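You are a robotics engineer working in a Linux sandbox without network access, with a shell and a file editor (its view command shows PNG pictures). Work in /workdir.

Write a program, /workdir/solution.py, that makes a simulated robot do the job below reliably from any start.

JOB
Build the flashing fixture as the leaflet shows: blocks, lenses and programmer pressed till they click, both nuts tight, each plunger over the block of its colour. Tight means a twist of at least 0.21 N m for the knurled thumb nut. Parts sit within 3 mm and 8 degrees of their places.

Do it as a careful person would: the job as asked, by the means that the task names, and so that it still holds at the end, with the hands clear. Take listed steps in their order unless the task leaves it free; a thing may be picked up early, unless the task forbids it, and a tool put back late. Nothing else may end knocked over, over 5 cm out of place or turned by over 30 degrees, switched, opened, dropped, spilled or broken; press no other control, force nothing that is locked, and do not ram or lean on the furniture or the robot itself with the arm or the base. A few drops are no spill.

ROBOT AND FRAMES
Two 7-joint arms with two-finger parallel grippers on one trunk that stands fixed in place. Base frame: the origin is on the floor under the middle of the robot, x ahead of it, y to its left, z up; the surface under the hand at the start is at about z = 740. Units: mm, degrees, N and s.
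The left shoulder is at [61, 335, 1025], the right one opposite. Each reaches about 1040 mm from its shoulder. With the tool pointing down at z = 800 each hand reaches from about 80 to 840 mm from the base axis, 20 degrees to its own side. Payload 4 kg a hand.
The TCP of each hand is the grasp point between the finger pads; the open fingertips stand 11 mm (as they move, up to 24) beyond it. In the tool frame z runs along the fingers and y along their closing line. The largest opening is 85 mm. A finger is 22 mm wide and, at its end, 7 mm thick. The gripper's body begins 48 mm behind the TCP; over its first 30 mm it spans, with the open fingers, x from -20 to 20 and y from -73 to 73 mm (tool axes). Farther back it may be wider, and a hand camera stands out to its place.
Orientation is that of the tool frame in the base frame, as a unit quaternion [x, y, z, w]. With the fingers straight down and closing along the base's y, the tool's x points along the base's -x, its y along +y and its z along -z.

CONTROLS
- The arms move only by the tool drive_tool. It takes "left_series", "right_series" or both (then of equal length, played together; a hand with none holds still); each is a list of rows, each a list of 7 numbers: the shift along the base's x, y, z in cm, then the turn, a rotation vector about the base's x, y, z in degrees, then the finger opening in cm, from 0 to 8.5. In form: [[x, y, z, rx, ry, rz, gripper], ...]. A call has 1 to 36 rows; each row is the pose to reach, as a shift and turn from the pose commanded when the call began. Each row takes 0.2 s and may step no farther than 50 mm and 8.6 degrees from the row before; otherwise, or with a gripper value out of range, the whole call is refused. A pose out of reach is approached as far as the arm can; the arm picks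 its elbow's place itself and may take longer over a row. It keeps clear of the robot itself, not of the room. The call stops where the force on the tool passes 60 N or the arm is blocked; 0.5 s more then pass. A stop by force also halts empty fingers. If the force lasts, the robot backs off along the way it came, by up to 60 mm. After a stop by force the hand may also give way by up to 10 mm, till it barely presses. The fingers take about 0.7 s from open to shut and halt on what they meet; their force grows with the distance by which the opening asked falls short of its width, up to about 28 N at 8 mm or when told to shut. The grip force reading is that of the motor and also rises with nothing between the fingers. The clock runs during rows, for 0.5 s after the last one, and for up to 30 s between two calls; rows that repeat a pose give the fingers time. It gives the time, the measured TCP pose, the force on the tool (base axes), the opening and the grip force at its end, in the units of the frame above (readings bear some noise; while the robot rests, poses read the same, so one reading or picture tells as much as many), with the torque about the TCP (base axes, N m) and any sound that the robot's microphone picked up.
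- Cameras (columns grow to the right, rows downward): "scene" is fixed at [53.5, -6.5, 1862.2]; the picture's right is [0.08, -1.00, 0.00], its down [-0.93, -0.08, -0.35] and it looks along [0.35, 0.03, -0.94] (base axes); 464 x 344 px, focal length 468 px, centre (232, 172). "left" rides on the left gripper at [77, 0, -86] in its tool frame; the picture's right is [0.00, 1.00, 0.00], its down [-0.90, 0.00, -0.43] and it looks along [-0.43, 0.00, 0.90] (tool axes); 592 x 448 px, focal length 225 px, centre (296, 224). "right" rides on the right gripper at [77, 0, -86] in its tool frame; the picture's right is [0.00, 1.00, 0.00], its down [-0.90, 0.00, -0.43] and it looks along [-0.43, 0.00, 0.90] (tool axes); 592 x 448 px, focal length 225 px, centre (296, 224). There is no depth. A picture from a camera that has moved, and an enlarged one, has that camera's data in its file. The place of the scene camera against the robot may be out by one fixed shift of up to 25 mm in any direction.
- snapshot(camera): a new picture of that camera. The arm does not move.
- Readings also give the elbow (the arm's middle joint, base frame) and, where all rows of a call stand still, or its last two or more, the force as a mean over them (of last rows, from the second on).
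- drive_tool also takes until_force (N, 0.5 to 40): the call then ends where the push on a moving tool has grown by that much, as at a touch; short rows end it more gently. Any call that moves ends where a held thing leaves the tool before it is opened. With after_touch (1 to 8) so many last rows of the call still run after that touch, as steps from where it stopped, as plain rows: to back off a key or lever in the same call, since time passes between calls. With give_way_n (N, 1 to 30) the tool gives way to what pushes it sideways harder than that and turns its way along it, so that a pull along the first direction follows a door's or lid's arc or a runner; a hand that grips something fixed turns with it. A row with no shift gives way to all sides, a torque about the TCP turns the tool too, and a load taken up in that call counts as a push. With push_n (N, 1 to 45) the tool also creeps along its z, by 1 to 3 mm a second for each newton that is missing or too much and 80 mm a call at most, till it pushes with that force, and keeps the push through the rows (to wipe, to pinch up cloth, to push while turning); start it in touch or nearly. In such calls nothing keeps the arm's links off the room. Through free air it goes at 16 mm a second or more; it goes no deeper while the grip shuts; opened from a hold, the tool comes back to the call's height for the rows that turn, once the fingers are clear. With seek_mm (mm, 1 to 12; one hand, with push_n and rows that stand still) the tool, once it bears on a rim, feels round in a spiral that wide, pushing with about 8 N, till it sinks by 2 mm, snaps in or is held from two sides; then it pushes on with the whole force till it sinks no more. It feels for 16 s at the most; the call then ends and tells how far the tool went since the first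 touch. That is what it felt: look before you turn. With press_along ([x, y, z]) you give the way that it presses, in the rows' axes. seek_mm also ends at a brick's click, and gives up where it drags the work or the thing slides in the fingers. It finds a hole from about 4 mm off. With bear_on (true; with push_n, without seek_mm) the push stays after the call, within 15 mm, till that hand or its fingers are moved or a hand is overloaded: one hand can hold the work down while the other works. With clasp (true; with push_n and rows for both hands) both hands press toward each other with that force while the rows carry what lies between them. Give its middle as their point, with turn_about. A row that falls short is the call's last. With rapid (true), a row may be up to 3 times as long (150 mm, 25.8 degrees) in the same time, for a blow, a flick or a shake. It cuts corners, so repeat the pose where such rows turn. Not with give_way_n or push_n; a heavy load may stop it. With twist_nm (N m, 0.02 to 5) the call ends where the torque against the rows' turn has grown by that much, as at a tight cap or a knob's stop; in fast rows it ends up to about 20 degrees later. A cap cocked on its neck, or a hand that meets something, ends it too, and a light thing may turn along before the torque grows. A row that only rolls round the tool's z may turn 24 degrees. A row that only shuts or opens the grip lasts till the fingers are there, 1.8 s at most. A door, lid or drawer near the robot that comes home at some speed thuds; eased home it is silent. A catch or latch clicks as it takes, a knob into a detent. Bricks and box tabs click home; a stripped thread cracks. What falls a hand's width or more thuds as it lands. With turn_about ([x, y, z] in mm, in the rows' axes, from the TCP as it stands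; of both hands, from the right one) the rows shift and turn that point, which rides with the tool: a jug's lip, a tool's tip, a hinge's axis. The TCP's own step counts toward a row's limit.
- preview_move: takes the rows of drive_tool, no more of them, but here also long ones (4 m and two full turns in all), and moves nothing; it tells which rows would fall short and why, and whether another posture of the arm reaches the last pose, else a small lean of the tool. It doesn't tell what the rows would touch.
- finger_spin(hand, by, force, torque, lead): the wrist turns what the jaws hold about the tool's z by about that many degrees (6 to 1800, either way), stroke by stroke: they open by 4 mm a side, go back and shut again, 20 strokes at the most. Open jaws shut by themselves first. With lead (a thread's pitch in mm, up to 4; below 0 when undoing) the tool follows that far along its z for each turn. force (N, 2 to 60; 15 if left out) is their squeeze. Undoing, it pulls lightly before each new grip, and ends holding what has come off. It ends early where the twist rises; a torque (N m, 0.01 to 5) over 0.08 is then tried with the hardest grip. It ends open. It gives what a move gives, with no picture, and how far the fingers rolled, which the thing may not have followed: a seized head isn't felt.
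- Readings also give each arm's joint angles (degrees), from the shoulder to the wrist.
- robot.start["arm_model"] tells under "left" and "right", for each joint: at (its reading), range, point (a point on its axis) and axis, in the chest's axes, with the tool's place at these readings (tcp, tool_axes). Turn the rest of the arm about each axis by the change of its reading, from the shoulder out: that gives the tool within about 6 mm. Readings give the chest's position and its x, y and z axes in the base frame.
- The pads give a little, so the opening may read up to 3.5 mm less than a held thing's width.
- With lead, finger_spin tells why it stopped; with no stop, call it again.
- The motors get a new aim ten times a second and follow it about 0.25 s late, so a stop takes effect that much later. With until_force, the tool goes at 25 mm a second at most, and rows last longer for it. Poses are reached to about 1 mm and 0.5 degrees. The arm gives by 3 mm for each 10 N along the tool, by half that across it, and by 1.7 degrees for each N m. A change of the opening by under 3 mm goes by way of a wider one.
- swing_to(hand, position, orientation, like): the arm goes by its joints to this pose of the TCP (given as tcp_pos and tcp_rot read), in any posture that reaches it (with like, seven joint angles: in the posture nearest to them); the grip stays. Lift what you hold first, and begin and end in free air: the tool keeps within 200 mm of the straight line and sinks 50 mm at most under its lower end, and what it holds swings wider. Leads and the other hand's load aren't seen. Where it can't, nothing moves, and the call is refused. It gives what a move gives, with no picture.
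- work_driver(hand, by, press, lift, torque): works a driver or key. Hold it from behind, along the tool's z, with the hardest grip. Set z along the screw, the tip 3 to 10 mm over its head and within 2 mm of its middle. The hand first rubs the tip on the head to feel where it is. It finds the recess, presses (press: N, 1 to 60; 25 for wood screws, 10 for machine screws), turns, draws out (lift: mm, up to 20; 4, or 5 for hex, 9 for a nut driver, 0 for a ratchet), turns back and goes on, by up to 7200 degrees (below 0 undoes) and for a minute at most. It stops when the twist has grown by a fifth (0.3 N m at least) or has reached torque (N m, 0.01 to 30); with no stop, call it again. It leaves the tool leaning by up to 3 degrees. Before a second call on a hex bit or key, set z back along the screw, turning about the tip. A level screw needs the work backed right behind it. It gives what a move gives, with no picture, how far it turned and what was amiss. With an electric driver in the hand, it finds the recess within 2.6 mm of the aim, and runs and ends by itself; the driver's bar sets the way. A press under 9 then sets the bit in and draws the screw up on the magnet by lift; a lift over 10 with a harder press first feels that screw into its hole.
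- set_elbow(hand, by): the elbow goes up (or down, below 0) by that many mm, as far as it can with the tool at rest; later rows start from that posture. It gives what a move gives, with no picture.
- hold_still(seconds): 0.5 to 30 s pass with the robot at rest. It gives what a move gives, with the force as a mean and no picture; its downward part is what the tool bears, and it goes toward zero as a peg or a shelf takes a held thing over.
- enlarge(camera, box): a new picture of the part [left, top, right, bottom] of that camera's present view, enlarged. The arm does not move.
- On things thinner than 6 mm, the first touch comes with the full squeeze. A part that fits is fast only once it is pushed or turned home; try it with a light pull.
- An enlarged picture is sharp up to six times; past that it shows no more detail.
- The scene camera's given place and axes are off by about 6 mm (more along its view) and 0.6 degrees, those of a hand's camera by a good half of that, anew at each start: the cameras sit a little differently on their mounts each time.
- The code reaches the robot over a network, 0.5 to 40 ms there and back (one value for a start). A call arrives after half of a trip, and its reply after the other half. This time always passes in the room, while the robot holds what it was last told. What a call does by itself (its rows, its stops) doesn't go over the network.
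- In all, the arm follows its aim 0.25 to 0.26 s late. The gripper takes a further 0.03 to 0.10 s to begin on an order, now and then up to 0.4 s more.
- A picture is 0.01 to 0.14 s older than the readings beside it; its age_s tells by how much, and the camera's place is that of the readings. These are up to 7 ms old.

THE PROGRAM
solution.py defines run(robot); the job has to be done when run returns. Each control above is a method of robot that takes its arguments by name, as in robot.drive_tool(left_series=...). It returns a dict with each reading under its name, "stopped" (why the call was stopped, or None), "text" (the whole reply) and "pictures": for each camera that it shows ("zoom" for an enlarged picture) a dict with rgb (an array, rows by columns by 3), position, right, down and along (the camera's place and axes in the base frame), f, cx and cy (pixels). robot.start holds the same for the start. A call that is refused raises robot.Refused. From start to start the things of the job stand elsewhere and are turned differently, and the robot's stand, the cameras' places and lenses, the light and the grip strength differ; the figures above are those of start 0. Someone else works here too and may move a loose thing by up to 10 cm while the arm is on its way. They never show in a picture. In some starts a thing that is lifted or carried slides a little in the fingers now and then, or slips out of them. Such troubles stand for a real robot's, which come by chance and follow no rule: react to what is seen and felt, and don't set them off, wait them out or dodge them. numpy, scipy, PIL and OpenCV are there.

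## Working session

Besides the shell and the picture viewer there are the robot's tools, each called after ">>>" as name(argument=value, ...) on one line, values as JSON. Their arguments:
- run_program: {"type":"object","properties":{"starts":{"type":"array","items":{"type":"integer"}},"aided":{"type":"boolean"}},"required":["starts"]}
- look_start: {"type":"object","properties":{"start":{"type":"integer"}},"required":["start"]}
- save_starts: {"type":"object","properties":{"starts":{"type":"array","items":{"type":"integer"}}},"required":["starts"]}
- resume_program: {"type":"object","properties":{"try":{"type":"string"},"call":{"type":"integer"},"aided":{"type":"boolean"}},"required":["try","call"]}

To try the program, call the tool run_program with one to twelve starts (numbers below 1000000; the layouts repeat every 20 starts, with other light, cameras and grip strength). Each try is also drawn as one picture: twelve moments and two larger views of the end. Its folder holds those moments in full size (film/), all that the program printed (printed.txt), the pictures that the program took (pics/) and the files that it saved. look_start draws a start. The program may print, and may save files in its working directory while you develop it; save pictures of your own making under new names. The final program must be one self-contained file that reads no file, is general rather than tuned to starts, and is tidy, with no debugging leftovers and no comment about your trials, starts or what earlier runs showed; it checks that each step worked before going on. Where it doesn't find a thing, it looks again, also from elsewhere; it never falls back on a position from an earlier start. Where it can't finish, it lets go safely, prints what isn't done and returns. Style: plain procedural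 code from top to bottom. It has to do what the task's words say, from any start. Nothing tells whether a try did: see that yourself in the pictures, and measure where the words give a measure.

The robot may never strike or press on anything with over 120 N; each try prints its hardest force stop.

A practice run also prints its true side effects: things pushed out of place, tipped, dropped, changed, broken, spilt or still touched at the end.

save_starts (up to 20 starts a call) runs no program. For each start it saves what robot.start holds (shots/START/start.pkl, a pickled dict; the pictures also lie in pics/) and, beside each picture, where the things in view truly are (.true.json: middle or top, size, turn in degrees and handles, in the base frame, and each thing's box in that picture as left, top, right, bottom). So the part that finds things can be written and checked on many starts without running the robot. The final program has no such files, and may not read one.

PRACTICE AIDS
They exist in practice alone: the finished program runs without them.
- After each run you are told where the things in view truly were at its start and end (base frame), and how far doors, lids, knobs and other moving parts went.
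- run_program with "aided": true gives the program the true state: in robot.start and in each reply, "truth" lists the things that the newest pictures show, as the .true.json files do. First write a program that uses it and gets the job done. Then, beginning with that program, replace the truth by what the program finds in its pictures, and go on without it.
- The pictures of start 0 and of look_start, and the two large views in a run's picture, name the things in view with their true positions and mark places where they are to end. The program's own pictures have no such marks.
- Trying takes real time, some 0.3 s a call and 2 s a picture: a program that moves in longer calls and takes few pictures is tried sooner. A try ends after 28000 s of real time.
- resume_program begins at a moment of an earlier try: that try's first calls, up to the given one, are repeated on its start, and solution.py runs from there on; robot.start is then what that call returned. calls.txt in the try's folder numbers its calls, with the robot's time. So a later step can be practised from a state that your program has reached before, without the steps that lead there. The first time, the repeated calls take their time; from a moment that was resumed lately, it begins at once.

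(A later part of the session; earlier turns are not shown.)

```bash
cd /workdir; cat src/a_geometry.py src/b_shapes.py src/c_vision.py
```

```text
"""Builds the flashing fixture: finds each part with the hand cameras, fits it, and checks it.

Units are mm, degrees and N. A pose is a 4 x 4 matrix in the robot's base frame.
"""
import cv2
import numpy as np
from numpy.linalg import inv as inverse
from scipy.spatial import cKDTree
from scipy.spatial.transform import Rotation

UP = np.array([0.0, 0.0, 1.0])


# ---------------------------------------------------------------- poses and solids

def shift(x=0.0, y=0.0, z=0.0):
    pose = np.eye(4)
    pose[:3, 3] = x, y, z
    return pose


def turn(x=0.0, y=0.0, z=0.0):
    """A pure rotation, given as a rotation vector in degrees."""
    pose = np.eye(4)
    pose[:3, :3] = cv2.Rodrigues(np.radians([x, y, z]))[0]
    return pose


def apply(pose, points):
    return np.asarray(points, float) @ pose[:3, :3].T + pose[:3, 3]


def nudged(pose, step):
    """The pose shifted by step[:3] and turned about its own origin by step[3:], in base axes."""
    result = turn(*step[3:]) @ pose
    result[:3, 3] = pose[:3, 3] + step[:3]
    return result


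def between(start, end):
    """The step for which nudged(start, step) is end."""
    spin = Rotation.from_matrix(end[:3, :3] @ start[:3, :3].T).as_rotvec(degrees=True)
    return np.concatenate([end[:3, 3] - start[:3, 3], spin])


def unit(vectors):
    vectors = np.asarray(vectors, float)
    return vectors / np.maximum(np.linalg.norm(vectors, axis=-1, keepdims=True), 1e-9)


def angle(a, b):
    return np.degrees(np.arccos(np.clip(unit(a) @ unit(b), -1, 1)))


def apart(a, b):
    """Horizontal distance between two poses."""
    return np.linalg.norm(a[:2, 3] - b[:2, 3])


def heading(vector):
    return np.degrees(np.arctan2(vector[1], vector[0]))


def box(length, width, low, high, x=0.0, y=0.0):
    """A solid is its middle, its half sizes, and whether it is round about z."""
    return [x, y, (low + high) / 2, length / 2, width / 2, (high - low) / 2, 0]


def rod(diameter, low, high, x=0.0, y=0.0):
    return [x, y, (low + high) / 2, diameter / 2, diameter / 2, (high - low) / 2, 1]


def distance_to(solids, points):
    """Distance of each point from the nearest solid; negative inside."""
    nearest = np.full(len(points), np.inf)
    for solid in solids:
        d = np.abs(points - solid[:3])
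        if solid[6]:
            d = np.column_stack([np.hypot(d[:, 0], d[:, 1]) - solid[3], d[:, 2] - solid[5]])
        else:
            d = d - solid[3:6]
        outside = np.maximum(d, 0)
        nearest = np.minimum(nearest, np.sqrt((outside * outside).sum(1)) + np.minimum(d.max(1), 0))
    return nearest


def hidden_by(solids, eye, points, margin=-0.2):
    """Whether the line from the eye to each point passes through a solid grown by margin."""
    solids = np.array(solids)[:, None]
    rays = points - eye
    rays[np.abs(rays) < 1e-6] = 1e-6
    origin, half = eye - solids[..., :3], solids[..., 3:6] + margin
    a, b = (-half - origin) / rays, (half - origin) / rays
    enter, leave = np.minimum(a, b).max(2), np.maximum(a, b).min(2)
    square = (rays[:, :2] ** 2).sum(1)
    middle = -(rays[:, :2] * origin[..., :2]).sum(2) / square
    spread = middle ** 2 - ((origin[..., :2] ** 2).sum(2) - half[..., 0] ** 2) / square
    root = np.where(solids[..., 6], np.sqrt(np.maximum(spread, 0)), np.inf)
    enter, leave = np.maximum(enter, middle - root), np.minimum(leave, middle + root)
    return ((enter < leave) & (enter < 1) & (leave > 0)).any(0)


def line(start, end, spacing):
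    """Points along a line, each with its tangent, as rows of six."""
    start, end = np.asarray(start, float), np.asarray(end, float)
    count = max(2, round(np.linalg.norm(end - start) / spacing))
    points = start + np.outer((np.arange(count) + 0.5) / count, end - start)
    return np.hstack([points, np.tile(unit(end - start), (count, 1))])


def circle(diameter, z, x=0.0, y=0.0, spacing=1.5):
    a = np.linspace(0, 2 * np.pi, max(10, round(np.pi * diameter / spacing)), endpoint=False)
    cos, sin, r = np.cos(a), np.sin(a), diameter / 2
    return np.column_stack([x + r * cos, y + r * sin, z + 0 * a, -sin, cos, 0 * a])


def rectangle(length, width, z, x=0.0, y=0.0, spacing=1.5):
    corners = [(x + i * length / 2, y + j * width / 2, z) for i, j in ((-1, -1), (1, -1), (1, 1), (-1, 1))]
    return np.vstack([line(corners[k - 1], corners[k], spacing) for k in range(4)])


def creases(solid, spacing=1.5):
    """The edges of a solid, as points with tangents."""
    x, y, z, a, b, c, is_round = solid
    if is_round:
        return np.vstack([circle(2 * a, z + s * c, x, y, spacing) for s in (-1, 1)])
    uprights = [line((x + i * a, y + j * b, z - c), (x + i * a, y + j * b, z + c), spacing)
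                for i in (-1, 1) for j in (-1, 1)]
    return np.vstack([rectangle(2 * a, 2 * b, z + s * c, x, y, spacing) for s in (-1, 1)] + uprights)


def skin(solid, spacing):
    """Points all over the surface of a solid."""
    x, y, z, a, b, c, is_round = solid
    grid = [np.linspace(-half, half, 2 + int(2 * half / spacing)) for half in (a, b, c)]
    points = np.stack(np.meshgrid(*grid), -1).reshape(-1, 3)
    points = points[(np.abs(points) > np.array([a, b, c]) - 1e-6).any(1)]
    if is_round:
        points[:, :2] *= np.minimum(1, a / np.maximum(np.hypot(*points[:, :2].T), 1e-6))[:, None]
    return points + (x, y, z)


# ---------------------------------------------------------------- the things of the job

TABLE = 740.0
DECK = 24.0
POSTS = (-115.0, 115.0)
SOCKETS = {"red": -62.0, "yellow": 0.0, "blue": 62.0}
LAMPS = {"green": (-88.0, -44.0), "red": (-26.0, -44.0)}
HEADER = (86.0, -46.0)

# Hue and its tolerance, then the ranges of saturation and of brightness against the table's.
PAINTS = dict(red=(0, 12, 0.35, 1, 0.15, 9), orange=(22, 9, 0.4, 1, 0.15, 9), yellow=(47, 15, 0.35, 1, 0.15, 9),
              green=(130, 35, 0.3, 1, 0.15, 9), blue=(224, 14, 0.42, 1, 0.15, 9), deck=(212, 10, 0.18, 0.62, 0.3, 9),
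              white=(0, 180, 0, 0.25, 0.7, 9), bright=(0, 180, 0, 0.25, 1.2, 9), dark=(0, 180, 0, 0.3, 0, 0.78),
              brass=(42, 24, 0.03, 1, 0.4, 9), table=(0, 180, 0, 0.22, 0.5, 1.7))


def shape(solids, coat, marks=(), sharp=None, spacing=1.5, **more):
    """A thing's solids, points that show its paint, its edges (those of the sharp solids, and marks) and its skin.

    A part also has its period (the turn after which it looks the same; 0 if it is round), its holds (the turn,
    width, foot and top of each place where the fingers may grip) and its rests (the tilts about x and y in
    which it can lie, the usual one first, each with its period).
    """
    sharp = solids if sharp is None else sharp
    points = np.vstack([skin(solid, 3.5 if min(solid[3:5]) < 30 else 5 if solid[3] > 97 else 12) for solid in solids])
    points = points[distance_to(solids, points) > -0.5]
    middle = (points.min(0) + points.max(0)) / 2
    return dict(solids=solids, coat=np.asarray(coat, float)[:, :3], barrels=[solid for solid in sharp if solid[6]],
                edges=np.vstack([creases(solid, spacing) for solid in sharp] + list(marks)), skin=points,
                middle=middle, radius=np.linalg.norm(points - middle, axis=1).max(), **more)


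def base_shape():
    slab = [box(279.6, 115.6, 0, DECK - 1)]
    posts = [rod(10, DECK, 95, x) for x in POSTS] + [rod(8, 95, 114.3, x) for x in POSTS]
    walls = [box(31 if j else 3, 3 if j else 31, DECK, DECK + 6, x + 14 * i, 14 * j)
             for x in SOCKETS.values() for i, j in ((-1, 0), (1, 0), (0, -1), (0, 1))]
    collars = [rod(16.1, DECK, DECK + 3, *lamp) for lamp in LAMPS.values()]
    pegs = [rod(8, DECK + 3, DECK + 13, *lamp) for lamp in LAMPS.values()]
    header = [box(30.2, 10.2, DECK, DECK + 6, *HEADER)]
    marks = [circle(3.2, DECK + 0.1, x + i, j, 0.8) for x in SOCKETS.values() for i in (-6, 6) for j in (-6, 6)]
    marks += [rectangle(30.9, 30.9, DECK + 6, x) for x in SOCKETS.values()]
    marks += [circle(size, DECK + z, *lamp) for lamp in LAMPS.values() for size, z in ((22, 0.1), (16.1, 3))]
    marks += [creases(header[0], 2.5), creases(slab[0], 6)]
    return shape(slab + posts + walls + collars + pegs + header, rectangle(266, 104, DECK, spacing=15), marks, posts, 4,
                 surround=rectangle(310, 146, DECK, spacing=15))


def tray_shape(fittings, marks=()):
    rim = [box(309 if j else 4, 4 if j else 238, 0, 10, 152.5 * i, 117 * j) for i, j in ((-1, 0), (1, 0), (0, -1), (0, 1))]
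    marks = [rectangle(length, length - 71, z, spacing=12) for length, z in ((309, 0), (309, 10), (302, 4))] + list(marks)
    return shape([box(309, 238, 0, 4)] + rim + fittings, rectangle(298, 227, 8, spacing=15), marks, fittings, 4,
                 surround=rectangle(333, 262, 8, spacing=15))


def leaflet_shape():
    steps = [box(193 - 0.62 * z, 420, z, z + 16, 0.31 * z) for z in range(0, 256, 16)]
    corners = [(-98, -211, 2), (60, -211, 257), (60, 211, 257), (-98, 211, 2)]
    marks = [line(corners[k - 1], corners[k], 10) for k in range(4)]
    surround = [line((-110, -205, 4), (-110, 205, 4), 20)] + [line((-94, y, 4), (-94, 1.2 * y, 4), 5) for y in (-215, 215)]
    return shape(steps, line((-94, -208, 4), (-94, 208, 4), 10), marks, [], surround=np.vstack(surround))


def strip_shape(width, height, hole):
    holes = [circle(10.85, height, x) for x in POSTS] + [circle(hole, height, x) for x in SOCKETS.values()]
    return shape([box(259.8, width, 0, height)], rectangle(252, width - 9, height, spacing=10), holes, spacing=4,
                 surround=rectangle(276, width + 14, height, spacing=10), period=180,
                 holds=[(0, width, 0, height)], rests=[(0, 0, 180)])


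def tube_shape(diameter, height):
    marks = [circle(12.5, 0), circle(12.5, height)]
    return shape([rod(diameter, 0, height)], circle((diameter + 12.5) / 2, height), marks,
                 period=0, flips=True, holds=[(0, diameter, 0, height)], rests=[(0, 0, 0), (0, 90, 180)])


def block_shape():
    body = [box(24, 24, 0.6, 15.3)]
    pins = [rod(2.2, 15, 25, i, j) for i in (-6, 6) for j in (-6, 6)]
    return shape(body + pins, skin(box(19, 19, 3, 13), 8), sharp=body,
                 pins=np.vstack([line((*pin[:2], 17), (*pin[:2], 25), 1) for pin in pins]),
                 period=90, holds=[(0, 24, 1, 15)], rests=[(0, 0, 90), (0, 90, 360), (0, 180, 90)])


def lens_shape():
    solids = [rod(15.9, 0, 8.3), rod(13, 8.3, 12.8), rod(7, 12.8, 15.5)]
    lens = shape(solids, skin(rod(11, 3, 12), 5), [circle(15.9, 0)], [], dome=(7.95, 8.25),
                 period=0, holds=[(0, 16, 0, 8.5)], rests=[(0, 0, 0), (0, 90, 360), (0, 135, 360), (0, 180, 0)])
    return dict(lens, barrels=solids[:1])


def programmer_shape():
    solids = [box(35.1, 13.6, 8.1, 28.9), box(26, 6, 0, 8.1)]
    return shape(solids, skin(box(31, 10, 11, 26), 9), [rectangle(9, 3.4, 30)],
                 period=180, holds=[(0, 14, 9, 29), (90, 36, 9, 29)],
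                 rests=[(0, 0, 180), (0, 90, 360), (90, 0, 360), (0, 180, 180)])


def ring_shape():
    return shape([rod(48.1, 6.7, 15.7), rod(39.5, 0, 6.7)], circle(43, 15.7, spacing=5), [circle(37.7, 15.7), circle(33, 0)],
                 period=0, holds=[(0, 48, 7, 16)], rests=[(0, 0, 0), (0, 90, 360), (0, 180, 0)])


def nut_shape():
    return shape([rod(30, 4.9, 14.9), rod(16, 0, 4.9)], circle(20, 15, spacing=3), [circle(10.3, 0), circle(10.3, 14.9)],
                 period=0, holds=[(0, 30, 5, 15)], rests=[(0, 0, 0), (0, 90, 360), (0, 180, 0)])


def plunger_shape():
    head, shaft = rod(22, 0, 12), rod(8, -35, 0)
    plunger = shape([head, shaft, rod(18, 12, 14), rod(5.1, -38, -35)], skin(rod(16, 3, 10), 6),
                    [circle(18, 14), circle(5.15, -38)], [head],
                    period=0, holds=[(0, 22, 0, 12), (0, 8, -34, -10)],
                    rests=[(0, 79, 360), (0, 94, 360), (0, 108, 360), (0, 180, 0)], usual=2)
    return dict(plunger, barrels=[head, shaft])


SHAPES = {
    "base": base_shape(),
    "rail tray": tray_shape([box(8, 124, 4, 16, x, 36) for x in (-92, 92)]),
    "rack tray": tray_shape([box(23.6, 170, 4, 34, 106.3), box(12, 34, 4, 10.3, -104, -64)],
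                            [circle(9, 34, 106.3, y) for y in SOCKETS.values()]),
    "leaflet": leaflet_shape(),
    "block": block_shape(),
    "lens": lens_shape(),
    "programmer": programmer_shape(),
    "bush": tube_shape(22, 16),
    "plate": strip_shape(53.8, 8, 40.8),
    "ring": ring_shape(),
    "sleeve": tube_shape(19.9, 40),
    "bar": strip_shape(28.2, 10, 8.7),
    "nut": nut_shape(),
    "plunger": plunger_shape(),
}

KIT = [("base", "deck"), ("rail tray", "dark"), ("rack tray", "dark"), ("leaflet", "bright"), ("plate", "orange"),
       ("bar", "bright"), ("programmer", "orange"), *[("lens", colour) for colour in LAMPS],
       *[(kind, colour) for kind in ("block", "plunger") for colour in SOCKETS],
       *[("bush", "brass")] * 2, *[("ring", "white")] * 3, *[("sleeve", "dark")] * 2, *[("nut", "white")] * 2]

things = []


def fingertip_reach(gap):
    """How far the fingertips stand beyond the TCP at this opening."""
    return np.interp(gap, (0, 15, 30, 45, 60, 72, 85), (23.8, 24.3, 23.6, 21.7, 18.8, 15.5, 10.9))


def finger_solids(gap):
    tip = fingertip_reach(gap)
    solids = [box(40, 146, -100, -48)]
    for side in (-1, 1):
        for length, inner, outer, low, high in ((22, 0, 7, -38, 0), (23, 7, 13.5, -38, -5.5),
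                                                (30, 0, 21, -44, -31), (36, 0, 34, -56, -37), (38, 0, 44, -75, -56)):
            outer = min(outer, 75 - gap / 2)
            solids.append(box(length, outer - inner, tip + low, tip + high, 0, side * (gap + inner + outer) / 2))
    return solids


WRIST_SOLIDS = [rod(92, -360, -85), box(38, 46, -130, -77, 78), box(28, 46, -130, -76, -45), box(60, 92, -185, -130, 55)]


# ---------------------------------------------------------------- fitting shapes to pictures

def project(picture, points):
    """Pixel coordinates of points in the base frame; a pixel's middle is at a whole number."""
    local = (np.asarray(points, float) - picture["eye"][:3, 3]) @ picture["eye"][:3, :3]
    return picture["centre"] + picture["f"] * local[..., :2] / np.maximum(local[..., 2:], 1.0)


def on_level(picture, pixels, z):
    """The points at height z that these pixels show."""
    flat = (np.asarray(pixels, float) - picture["centre"]) / picture["f"]
    rays = flat @ picture["eye"][:3, :2].T + picture["eye"][:3, 2]
    return picture["eye"][:3, 3] + rays * (z - picture["eye"][2, 3]) / np.minimum(rays[..., 2:], -0.05)


def sample(image, pixels):
    pixels = np.asarray(pixels, np.float32)
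    return cv2.remap(image, pixels[..., 0], pixels[..., 1], cv2.INTER_LINEAR, borderMode=cv2.BORDER_REPLICATE)


def scale_at(picture, point):
    """Pixels to a millimetre at a point."""
    return picture["f"] / max((point - picture["eye"][:3, 3]) @ picture["eye"][:3, 2], 1.0)


def middle_of(thing, pose=None):
    return apply(thing["pose"] if pose is None else pose, thing["middle"])


def in_sight(eye, points, subject, screens=()):
    """Whether each point can be seen from the eye, past the screens and all things but the subject."""
    screens = [*screens] + [(thing["solids"], thing["pose"], middle_of(thing), thing["radius"])
                            for thing in things if thing is not subject and thing["pose"] is not None]
    seen, rays = np.ones(len(points), bool), unit(points - eye)
    for solids, pose, middle, radius in screens:
        near = seen & (((middle - eye) ** 2).sum() - (rays @ (middle - eye)) ** 2 < radius ** 2)
        if near.any():
            back = inverse(pose)
            seen[near] = ~hidden_by(solids, apply(back, eye), apply(back, points[near]), -0.4)
    return seen


def in_view(picture, points, subject=None):
    """Whether each point lies in the picture, hidden neither by the hand nor by any thing but the subject."""
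    pixels = project(picture, points)
    seen = ((pixels > 3) & (pixels < np.array(picture["image"].shape[1::-1]) - 4)).all(1)
    fingers = (finger_solids(picture["gap"]), picture["tool"], picture["tool"][:3, 3], 90)
    seen[seen] = in_sight(picture["eye"][:3, 3], points[seen], subject, [fingers])
    return seen


def outline(shape, eye):
    """The edges of a shape that show from the eye, all in the shape's own frame."""
    edges = [shape["edges"]]
    for x, y, z, r, _, half, _ in shape["barrels"]:
        away = np.hypot(eye[0] - x, eye[1] - y)
        for side in (-1, 1) if away > 1.5 * r else ():
            a = np.arctan2(eye[1] - y, eye[0] - x) + side * np.arccos(r / away)
            foot = np.array([x + r * np.cos(a), y + r * np.sin(a), z])
            edges.append(line(foot - half * UP, foot + half * UP, 1.5))
    if "dome" in shape:
        r, z = shape["dome"]
        sight = eye - z * UP
        near = r / np.linalg.norm(sight)
        across = unit(np.cross(sight, (0.6, 0.8, 0.0)))
        axes = np.array([across, np.cross(unit(sight), across), unit(sight)])
        rim = circle(2 * r * np.sqrt(1 - near ** 2), r * near, spacing=1.0)
        rim = np.hstack([rim[:, :3] @ axes + z * UP, rim[:, 3:] @ axes])
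        edges.append(rim[rim[:, 2] > z])
    edges = np.vstack(edges)
    return edges[~hidden_by(shape["solids"], eye, edges[:, :3])]


def drawn(shape, pose, picture):
    """Where a shape's edges should show: their points, pixels and normals, and the share in view."""
    edges = outline(shape, apply(inverse(pose), picture["eye"][:3, 3]))
    points = apply(pose, edges[:, :3])
    pixels = project(picture, points)
    along = project(picture, points + 0.1 * edges[:, 3:] @ pose[:3, :3].T) - pixels
    useful = np.linalg.norm(along, axis=1) > 0.025 * scale_at(picture, pose[:3, 3])
    keep = useful & in_view(picture, points, shape)
    return points[keep], pixels[keep], unit(along[keep])[:, ::-1] * (1, -1), keep.sum() / max(useful.sum(), 1)


def edge_offsets(picture, pixels, normals, reach):
    """How far along each normal the likeliest edge lies, within reach pixels, and its contrast."""
    steps = np.arange(-np.ceil(reach) - 1.5, np.ceil(reach) + 1.6, 0.5)
    profile = sample(picture["image"], pixels[:, None] + steps[:, None] * normals[:, None])
    slope = np.linalg.norm(profile[:, 4:] - profile[:, :-4], axis=2)
    steps = steps[3:-3]
    left, middle, right = slope[:, :-2], slope[:, 1:-1], slope[:, 2:]
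    peaks = (middle >= left) & (middle >= right)
    best = np.argmax(peaks * np.sqrt(middle) * np.exp(-(steps / reach) ** 2), axis=1)
    left, middle, right, peaks = (a[np.arange(len(best)), best] for a in (left, middle, right, peaks))
    fine = 0.25 * (right - left) / np.maximum(2 * middle - left - right, 1e-3)
    return steps[best] + np.clip(fine, -0.25, 0.25), middle * peaks


def pull_on(picture, points, normals):
    """Pixels that each point moves along its normal for a millimetre along the base's axes."""
    axes = picture["eye"][:3, :3]
    local = (points - picture["eye"][:3, 3]) @ axes
    inward = -(normals * local[:, :2]).sum(1) / local[:, 2]
    return picture["f"] / local[:, 2:] * np.column_stack([normals, inward]) @ axes.T


def fit(shape, guess, pictures, slack, reaches=(2.5, 1.5, 0.8, 0.5), axes=np.eye(3)):
    """Moves a shape onto the edges in the pictures.

    slack is how far the guess may be out along and about the given axes; reaches are the
    distances in mm within which edges are looked for, round by round. Gives the pose, and the
    matrix that tells how firmly the edges fix it.
    """
    frame = np.kron(np.eye(2), axes)
    stiffness = frame @ np.diag(1 / np.square(slack)) @ frame.T
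    pose, firmness = guess, np.zeros((6, 6))
    for reach in reaches:
        rows, offsets, weights, limits = [], [], [], []
        for picture in pictures:
            points, pixels, normals, _ = drawn(shape, pose, picture)
            if len(points) < 8:
                continue
            limit = max(1.5, reach * scale_at(picture, pose[:3, 3]))
            offset, contrast = edge_offsets(picture, pixels, normals, limit)
            pull = pull_on(picture, points, normals)
            rows.append(np.hstack([pull, np.radians(np.cross(points - pose[:3, 3], pull))]))
            offsets.append(offset)
            weights.append(np.clip((contrast - picture["grain"]) / 20, 0, 1))
            limits.append(np.full(len(points), limit))
        if not rows:
            break
        rows, offsets, weights, limits = map(np.concatenate, (rows, offsets, weights, limits))
        step, so_far = np.zeros(6), between(guess, pose)
        for share in (0.8, 0.5, 0.3, 0.3):
            trust = weights / (1 + ((offsets - rows @ step) / (share * limits)) ** 2) ** 2
            firmness = (rows.T * trust / 4) @ rows
            step = np.linalg.solve(firmness + stiffness, (rows.T * trust / 4) @ offsets - stiffness @ so_far)
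        pose = nudged(pose, step)
    return pose, firmness


def support(shape, pose, picture, within=0.45):
    """The share of a shape's edges that the picture bears out, and the share that is in view."""
    _, pixels, normals, share = drawn(shape, pose, picture)
    if len(pixels) < 8:
        return 0.0, 0.0
    limit = max(1.0, within * scale_at(picture, pose[:3, 3]))
    offset, contrast = edge_offsets(picture, pixels, normals, limit)
    strength = np.clip((contrast - picture["grain"]) / 12, 0, 1)
    return float(np.mean(strength * (np.abs(offset) < limit))), share
```

```bash
cd /workdir; cat src/c_zfinding.py
```

```text
# ---------------------------------------------------------------- finding things

PLAN, PLAN_STEP = ((100, 1200), (-850, 850)), 3.0
CARRIERS = ("base", "rail tray", "rack tray", "plate", "bar")


def painted(picture, paint):
    """The mask of the pixels that have this paint."""
    if "tones" not in picture:
        picture["tones"] = cv2.cvtColor(picture["image"] / robot_state[picture["hand"]]["grey"], cv2.COLOR_RGB2HSV)
    if paint not in picture:
        hue, tolerance, *ranges = PAINTS[paint]
        h, s, v = cv2.split(picture["tones"])
        picture[paint] = np.float32((np.abs((h - hue + 180) % 360 - 180) <= tolerance) & (s >= ranges[0])
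                                    & (s <= ranges[1]) & (v >= ranges[2]) & (v <= ranges[3]))
    return picture[paint]


def table_grey(pictures):
    """The colour that the bare table has in a camera's pictures."""
    pixels = np.vstack([picture["image"][::6, ::6].reshape(-1, 3) for picture in pictures])
    _, saturation, value = cv2.cvtColor(pixels[None], cv2.COLOR_RGB2HSV)[0].T
    return np.median(pixels[(saturation < 0.35) & (value > np.percentile(value, 35))], axis=0)


def rating(thing, pose, pictures):
    """How well the pictures that show the place bear the thing out there, from 0 to 1."""
    total, weight = 0.0, 1e-6
    coat = apply(pose, thing["coat"])
    for picture in pictures:
        edges, share = support(thing, pose, picture)
        seen = in_view(picture, coat, thing)
        if seen.any():
            paint = sample(painted(picture, thing["paint"]), project(picture, coat[seen])[None]).mean()
            total += share ** 2 * edges * min(1.0, paint / 0.7)
            weight += share ** 2
    return total / max(weight, 0.1)


def showing(pictures, thing, pose):
    """The pictures in whose frame a thing at this pose lies, wholly or in part."""
    middle = middle_of(thing, pose)
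    return [picture for picture in pictures
            if (np.abs(project(picture, middle) - np.array(picture["image"].shape[1::-1]) / 2)
                < np.array(picture["image"].shape[1::-1]) / 2 + 0.6 * thing["radius"] * scale_at(picture, middle)).all()]


def coarse(picture, point):
    """A copy of the picture at about a pixel to the mm at a point, with its edges sorted by direction."""
    factor = min(1.0, round(1.1 / scale_at(picture, point), 1) or 0.1)
    if factor not in picture["copies"]:
        image = cv2.resize(picture["image"], None, fx=factor, fy=factor, interpolation=cv2.INTER_AREA)
        image = cv2.GaussianBlur(image, (0, 0), 0.4 if factor > 0.7 else 0.8)
        du, dv = (cv2.Sobel(image, cv2.CV_32F, i, 1 - i) / 4 for i in (1, 0))
        uu, uv, vv = (du * du).sum(2), (du * dv).sum(2), (dv * dv).sum(2)
        size = np.sqrt(uu + vv)
        strength = np.maximum(size - picture["grain"] / 2, 0) / (size + 12)
        layers = [strength * ((np.cos(a) ** 2 * uu + np.sin(2 * a) * uv + np.sin(a) ** 2 * vv) / (size ** 2 + 1)) ** 4
                  for a in np.arange(12) * np.pi / 12]
        picture["copies"][factor] = dict(tool=picture["tool"], eye=picture["eye"], gap=picture["gap"], image=image,
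                                         layers=np.float32(layers), f=picture["f"] * factor,
                                         centre=(picture["centre"] + 0.5) * factor - 0.5)
    return picture["copies"][factor]


def slide(thing, pose, picture, reach):
    """Slides a thing's edges over the picture by up to reach mm; gives the best match and the pose there."""
    middle = middle_of(thing, pose)
    small = coarse(picture, middle)
    _, pixels, normals, share = drawn(thing, pose, small)
    if len(pixels) < 8:
        return 0.0, pose
    half = int(reach * scale_at(small, middle)) + 1
    kinds = np.round(np.arctan2(normals[:, 1], normals[:, 0]) * 12 / np.pi).astype(int) % 12
    match = sum(cv2.getRectSubPix(small["layers"][kind], (2 * half + 1,) * 2, tuple(pixel))
                for kind, pixel in zip(kinds, pixels.tolist())) / len(pixels)
    _, best, _, place = cv2.minMaxLoc(match)
    moved = on_level(small, project(small, middle) + place - half, middle[2])
    return best * min(1.0, 2 * share), shift(*(moved - middle)) @ pose


def plan_view(pictures, paint, z):
    """The table from above at height z: the share of the pictures in which each spot has the paint."""
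    spots = np.stack(np.meshgrid(np.arange(*PLAN[0], PLAN_STEP), np.arange(*PLAN[1], PLAN_STEP), z), -1)[:, :, 0]
    total, count = np.zeros((2,) + spots.shape[:2], np.float32)
    for picture in pictures:
        pixels = project(picture, spots)
        inside = ((pixels > 0) & (pixels < picture["image"].shape[1::-1])).all(2)
        total += inside * sample(painted(picture, paint), pixels)
        count += inside
    return total / np.maximum(count, 1)


def plan_cells(points):
    return (points[..., :2] - (PLAN[0][0], PLAN[1][0])) / PLAN_STEP


def find_table(pictures):
    """Notes for each spot of the plan view how far inside the table's edge it lies."""
    bare = np.uint8(plan_view(pictures, "table", TABLE) > 0.5)
    for thing in things:
        if thing["pose"] is not None:
            cv2.fillConvexPoly(bare, cv2.convexHull(np.int32(plan_cells(apply(thing["pose"], thing["skin"])))), 1)
    _, labels, boxes, _ = cv2.connectedComponentsWithStats(cv2.morphologyEx(bare, cv2.MORPH_OPEN, np.ones((5, 5))))
    cells = np.argwhere(labels == 1 + np.argmax(boxes[1:, 4]))[:, ::-1]
    table = cv2.fillConvexPoly(np.zeros(bare.shape, np.float32), cv2.convexHull(np.int32(cells)), 1)
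    robot_state["table"] = cv2.distanceTransform(np.uint8(table), cv2.DIST_L2, 5) * PLAN_STEP


def from_edge(points):
    """How far points lie inside the table's edge."""
    return sample(robot_state["table"], plan_cells(points))


def likely_places(thing, pictures, z, count=4):
    """The poses at height z in which a thing's coat has its paint and its surround has not."""
    view = cv2.GaussianBlur(plan_view(pictures, thing["paint"], z + thing["coat"][0, 2]), (0, 0), 0.6)
    half = int(np.linalg.norm(thing["surround"][:, :2], axis=1).max() / PLAN_STEP) + 1
    best, yaws = np.zeros((2,) + view.shape)
    for yaw in range(-90, 90, 2):
        kernel = np.zeros((2 * half + 1,) * 2, np.float32)
        for points, sign in ((thing["coat"], 1), (thing["surround"][:, :3], -1)):
            cells = np.round(apply(turn(z=yaw), points) / PLAN_STEP + half).astype(int)
            np.add.at(kernel, (cells[:, 1], cells[:, 0]), sign / len(points))
        match = cv2.filter2D(view, -1, kernel, borderType=cv2.BORDER_CONSTANT)
        yaws[match > best] = yaw
        best = np.maximum(best, match)
    poses = []
    for _ in range(count):
        column, row = cv2.minMaxLoc(best)[3]
        poses.append(shift(PLAN[0][0] + column * PLAN_STEP, PLAN[1][0] + row * PLAN_STEP, z) @ turn(z=yaws[row, column]))
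        cv2.circle(best, (column, row), 20, 0, -1)
    return poses


def accent(thing, pose, pictures):
    """How much red there is where the base has its red socket; it tells the base's two ends apart."""
    if thing["kind"] != "base":
        return 0.0
    points = apply(pose, skin(box(40, 40, DECK + 5, DECK + 6, SOCKETS["red"]), 2))
    return max([sample(painted(picture, "red"), project(picture, points)[None]).mean() for picture in pictures] + [0])


def find_large(thing, pictures, least):
    """Looks for a large thing by its outline, and notes its pose if the pictures bear it out.

    The plate and the bar lie on their rails as a rule; if they aren't found there, they may lie lower or aslant.
    """
    flat, aslant = (8, 8, 0.5, 0.1, 0.1, 4), (8, 8, 4, 3, 2, 4)
    best = (0.0, None)
    for z, slack in ((16, flat), (0, flat), (4, flat), (9, aslant)) if "holds" in thing else ((0, flat),):
        for place in likely_places(thing, pictures, TABLE + z) if best[0] < 0.65 else ():
            for guess in (place, place @ turn(z=180)):
                views = showing(pictures, thing, guess)
                pose = fit(thing, guess, views, slack, (8, 5, 3, 2, 1.2, 0.8))[0]
                score = rating(thing, pose, views) * (1 + accent(thing, pose, views))
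                best = (score, pose) if score > best[0] + 0.03 else best
    if best[0] > least:
        pose = grounded(thing, best[1]) if "holds" in thing else best[1]
        thing.update(pose=pose, score=best[0], sure=best[0] > 0.65 and tilt_of(pose) < 0.5)


def base_in(picture, base):
    """The base's pose as one picture has it, and how firmly; no firmness at all where the picture doesn't bear it out."""
    for guess in (base["pose"], *(shift(z=z) @ base["pose"] @ turn(z=yaw) for yaw in (0, -2, 2) for z in (0, -8, 8))):
        guess = guess if guess is base["pose"] else slide(base, guess, picture, 25)[1]
        pose, firmness = fit(base, guess, [picture], (4, 4, 4, 1, 1, 2), (4, 2.5, 1.5, 1, 0.6, 0.5))
        edges, share = support(base, pose, picture)
        if edges > 0.7 or share < 0.3:
            break
    return pose, firmness * (edges > 0.7 and share > 0.3)


def calibrate(base, pictures):
    """Finds how the hand cameras sit on their mounts, and where the base is, from many views of the base."""
    for _ in range(3):
        system = np.diag(1 / np.square([10, 10, 0.1, 0.1, 0.1, 5] + [4, 4, 5, 0.4, 0.4, 0.4] * 2))
        sums = -system @ np.r_[0, 0, base["pose"][2, 3] - TABLE, 0, 0, 0,
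                               np.ravel([between(MOUNT, robot_state[hand]["mount"]) for hand in HANDS])]
        for picture in showing(pictures, base, base["pose"]):
            pose, firmness = base_in(picture, base)
            axes = picture["tool"][:3, :3]
            lever = np.radians(np.cross(axes.T, pose[:3, 3] - picture["eye"][:3, 3])).T
            mount = -np.block([[axes, lever], [0 * axes, axes]])
            rows = np.hstack([np.eye(6)] + [mount * (picture["hand"] == hand) for hand in HANDS])
            system += rows.T @ firmness @ rows
            sums += rows.T @ firmness @ between(base["pose"], pose)
        steps = np.linalg.solve(system, sums).reshape(3, 6)
        base["pose"] = nudged(base["pose"], steps[0])
        for hand, step in zip(HANDS, steps[1:]):
            robot_state[hand]["mount"] = nudged(robot_state[hand]["mount"], step)
        for picture in pictures:
            develop(picture)


def ground(points, subject, least_width=0):
    """The height of the flat top that lies next below each point, or that the point has sunk into."""
    level = np.full(len(points), TABLE)
    for thing in things:
        if thing is not subject and thing["pose"] is not None and thing["kind"] in CARRIERS:
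            local = apply(inverse(thing["pose"]), points)
            for solid in thing["solids"]:
                top = thing["pose"][2, 3] + solid[2] + solid[5]
                if 2 * min(solid[3:5]) >= least_width:
                    inside = (solid[3:5] - np.abs(local[:, :2] - solid[:2])).min(1)
                    over = (inside > 0) & (points[:, 2] > top - 3 - 2 * solid[5] * (inside > 2))
                    level[over] = np.maximum(level[over], top)
    return level


def tilt_of(pose):
    return angle(pose[:3, 2], UP)


def space_under(thing, pose):
    """How far a thing at this pose would hover over what is below it; negative where it would sink in."""
    points = apply(pose, thing["skin"])
    return (points[:, 2] - ground(points, thing, 8)).min() - max(thing["skin"][:, 2].min(), 0) * (pose[2, 2] > 0.99)


def grounded(thing, pose):
    """The pose set exactly on what is below it and in one of the thing's rests, where it is nearly so."""
    for *tilt, _ in thing["rests"]:
        wanted = tilt_of(turn(*tilt))
        if wanted in (0, 180) and abs(tilt_of(pose) - wanted) < 3.5:
            axis = UP * np.sign(pose[2, 2])
            levelled = turn(*unit(np.cross(pose[:3, 2], axis)) * angle(pose[:3, 2], axis))
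            pose = shift(*middle_of(thing, pose)) @ levelled @ shift(*-middle_of(thing, pose)) @ pose
    space = space_under(thing, pose)
    return shift(z=-space) @ pose if abs(space) < 2.5 else pose


def silhouette(thing, picture, grow):
    """The mask of the pixels that a thing's solids, grown by some mm, cover."""
    mask = np.zeros(picture["image"].shape[:2], np.uint8)
    signs = np.array([(i, j, k) for i in (-1, 1) for j in (-1, 1) for k in (-1, 1)])
    for solid in thing["solids"][1 if "tray" in thing["kind"] else 0:]:
        grown = np.add(solid, (0, 0, 0, grow, grow, grow, 0))
        points = creases(grown, 4)[:, :3] if solid[6] else grown[:3] + signs * grown[3:6]
        pixels = np.clip(project(picture, apply(thing["pose"], points)), -9000, 9000)
        cv2.fillConvexPoly(mask, cv2.convexHull(np.int32(np.round(pixels))), 1)
    return mask


def patches(picture, paint=None):
    """The patches of a picture that stand out from the table and that no known thing explains.

    What has the given paint also counts where it lies on a large thing of another colour.
    """
    scale = scale_at(picture, on_level(picture, np.array(picture["image"].shape[1::-1]) / 2, TABLE))
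    background = cv2.medianBlur(picture["rgb"], min(2 * int(30 * scale) + 1, 201)) + np.float32(12)
    strange = (np.abs(np.log((picture["image"] + 12) / background)).max(2) > 0.27).astype(np.uint8)
    strange[from_edge(on_level(picture, np.moveaxis(np.indices(strange.shape)[::-1], 0, -1), TABLE)) < 7] = 0
    for thing in things:
        if thing["pose"] is not None:
            on_top = painted(picture, paint) if paint not in (None, thing["paint"]) and thing["kind"] in CARRIERS else 0
            strange[silhouette(thing, picture, 3) > on_top] = 0
    strange = cv2.morphologyEx(strange, cv2.MORPH_OPEN, np.ones((int(2 * scale) + 1,) * 2, np.uint8))
    joined = cv2.morphologyEx(strange, cv2.MORPH_CLOSE, np.ones((int(6 * scale) + 1,) * 2, np.uint8))
    count, labels, boxes, _ = cv2.connectedComponentsWithStats(joined)
    return [np.argwhere((labels == label) & (strange > 0))[:, ::-1]
            for label in range(1, count) if 50 < boxes[label, 4] / scale ** 2 < 9000]


def resting(thing, picture, pixel, any_way):
    """The poses in which a thing might rest with its middle at this pixel."""
    poses, heights = [], TABLE + np.arange(0, 104, 2.0)
    for *tilt, period in thing["rests"] if any_way else thing["rests"][:thing.get("usual", 1)]:
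        points = apply(turn(*tilt), thing["skin"] - thing["middle"])
        foot = points[points[:, 2] < points[:, 2].min() + 0.2].mean(0)
        middles = on_level(picture, pixel, heights[:, None] - foot[2])
        for yaw in range(0, max(period, 1), 12):
            levels = ground(middles + apply(turn(z=yaw), foot), thing, 20)
            for level in np.unique(levels[np.abs(levels - heights) < 1.5].round())[-2:]:
                place = on_level(picture, pixel, level - foot[2])
                poses.append(shift(*place) @ turn(z=yaw) @ turn(*tilt) @ shift(*-thing["middle"]))
    return poses


def settle_on(thing, guess, pictures):
    """Fits a loose thing, which may lean a little, to the pictures."""
    pose = grounded(thing, fit(thing, guess, pictures, (4, 4, 1.5, 3, 3, 10), (2.5, 1.5, 1.0, 0.7))[0])
    lean = 0.05 if abs(pose[2, 2]) > 0.9999 else 1.0
    return fit(thing, pose, pictures, (2, 2, 0.1, lean, lean, 4), (0.8, 0.5))[0]


def painted_part(thing, picture, patch):
    """The spots on the table that a patch's pixels with the thing's paint show, and their area."""
    if thing["kind"] != "nut":
        patch = patch[painted(picture, thing["paint"])[patch[:, 1], patch[:, 0]] > 0]
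    spots = on_level(picture, patch, TABLE + 12)
    return spots, len(spots) and len(spots) / scale_at(picture, spots.mean(0)) ** 2


def candidates(thing, picture, patch, any_way):
    """The best matches of a thing in a patch of a picture, each with its pose."""
    spots, area = painted_part(thing, picture, patch)
    if area < 25:
        return []
    low, high = spots.min(0), spots.max(0)
    pixel = project(picture, (low + high) / 2)
    reach = (high - low).max() / 2 + thing["radius"] * 0.7
    matches = [slide(thing, pose, picture, reach) for pose in resting(thing, picture, pixel, any_way)]
    return sorted(matches, key=lambda match: -match[0])[:6 if any_way else 3]


def credit(thing, pose, pictures):
    """Lowers the rating of a pose that hovers, sinks in, hardly shows, or has a fallen block's pins where none are."""
    factor = np.interp(space_under(thing, pose), (-5, -2.5, 1.5, 4), (0.5, 1, 1, 0.7))
    factor *= min(1.0, max([support(thing, pose, picture)[1] for picture in pictures] + [0]) / 0.5)
    if "pins" in thing and tilt_of(pose) > 45 and pictures:
        pins = dict(thing, edges=thing["pins"], solids=thing["solids"][:1])
        factor *= 0.7 + 0.3 * np.mean([support(pins, pose, picture, 1.4)[0] for picture in pictures])
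    return factor


def find_small(wanted, pictures, any_way=False, paint=None):
    """Looks for small things in the pictures and notes the poses of those that it finds."""
    for _ in range(3):
        missing = [thing for thing in wanted if thing["pose"] is None]
        sorts = {(thing["kind"], thing["paint"]): thing for thing in missing}
        sightings = []
        for picture in pictures if missing else ():
            for patch in patches(picture, paint):
                for sort, thing in sorts.items():
                    for match, guess in candidates(thing, picture, patch, any_way):
                        if match > 0.15 and rating(thing, guess, [picture]) > 0.1:
                            views = showing(pictures, thing, guess)
                            pose = settle_on(thing, guess, views)
                            sightings.append((rating(thing, pose, views) * credit(thing, pose, views), sort, pose))
        for score, sort, pose in sorted(sightings, key=lambda sighting: -sighting[0]):
            thing = next((t for t in missing if t["pose"] is None and (t["kind"], t["paint"]) == sort), None)
            if score > 0.42 and thing and not crowded(thing, pose):
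                thing.update(pose=pose, score=score, sure=score > 0.6 and tilt_of(pose) < 0.5)
        if all(thing["pose"] is None for thing in missing):
            break


def unexplained(thing, pictures):
    """The places where the pictures show something unknown with the thing's paint, the likeliest first."""
    places = []
    for paint, weight in ((None, 10), (thing["paint"], 1)):
        for picture in pictures:
            for patch in patches(picture, paint):
                spots, area = painted_part(thing, picture, patch)
                if area > 25:
                    place = np.median(spots, axis=0)
                    same = next((other for other in places if np.linalg.norm(other[1] - place) < 30), None)
                    places += [] if same else [[0.0, place]]
                    (same or places[-1])[0] += weight * min(area, 300)
    return [place for _, place in sorted(places, key=lambda item: -item[0])]


def crowded(thing, pose):
    """Whether a thing at this pose would lie inside another."""
    points = apply(pose, thing["skin"] * 0.7 + thing["middle"] * 0.3)
    return any((distance_to(other["solids"], apply(inverse(other["pose"]), points)) < 0).mean() > 0.25
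               for other in things if other is not thing and other["pose"] is not None)
```

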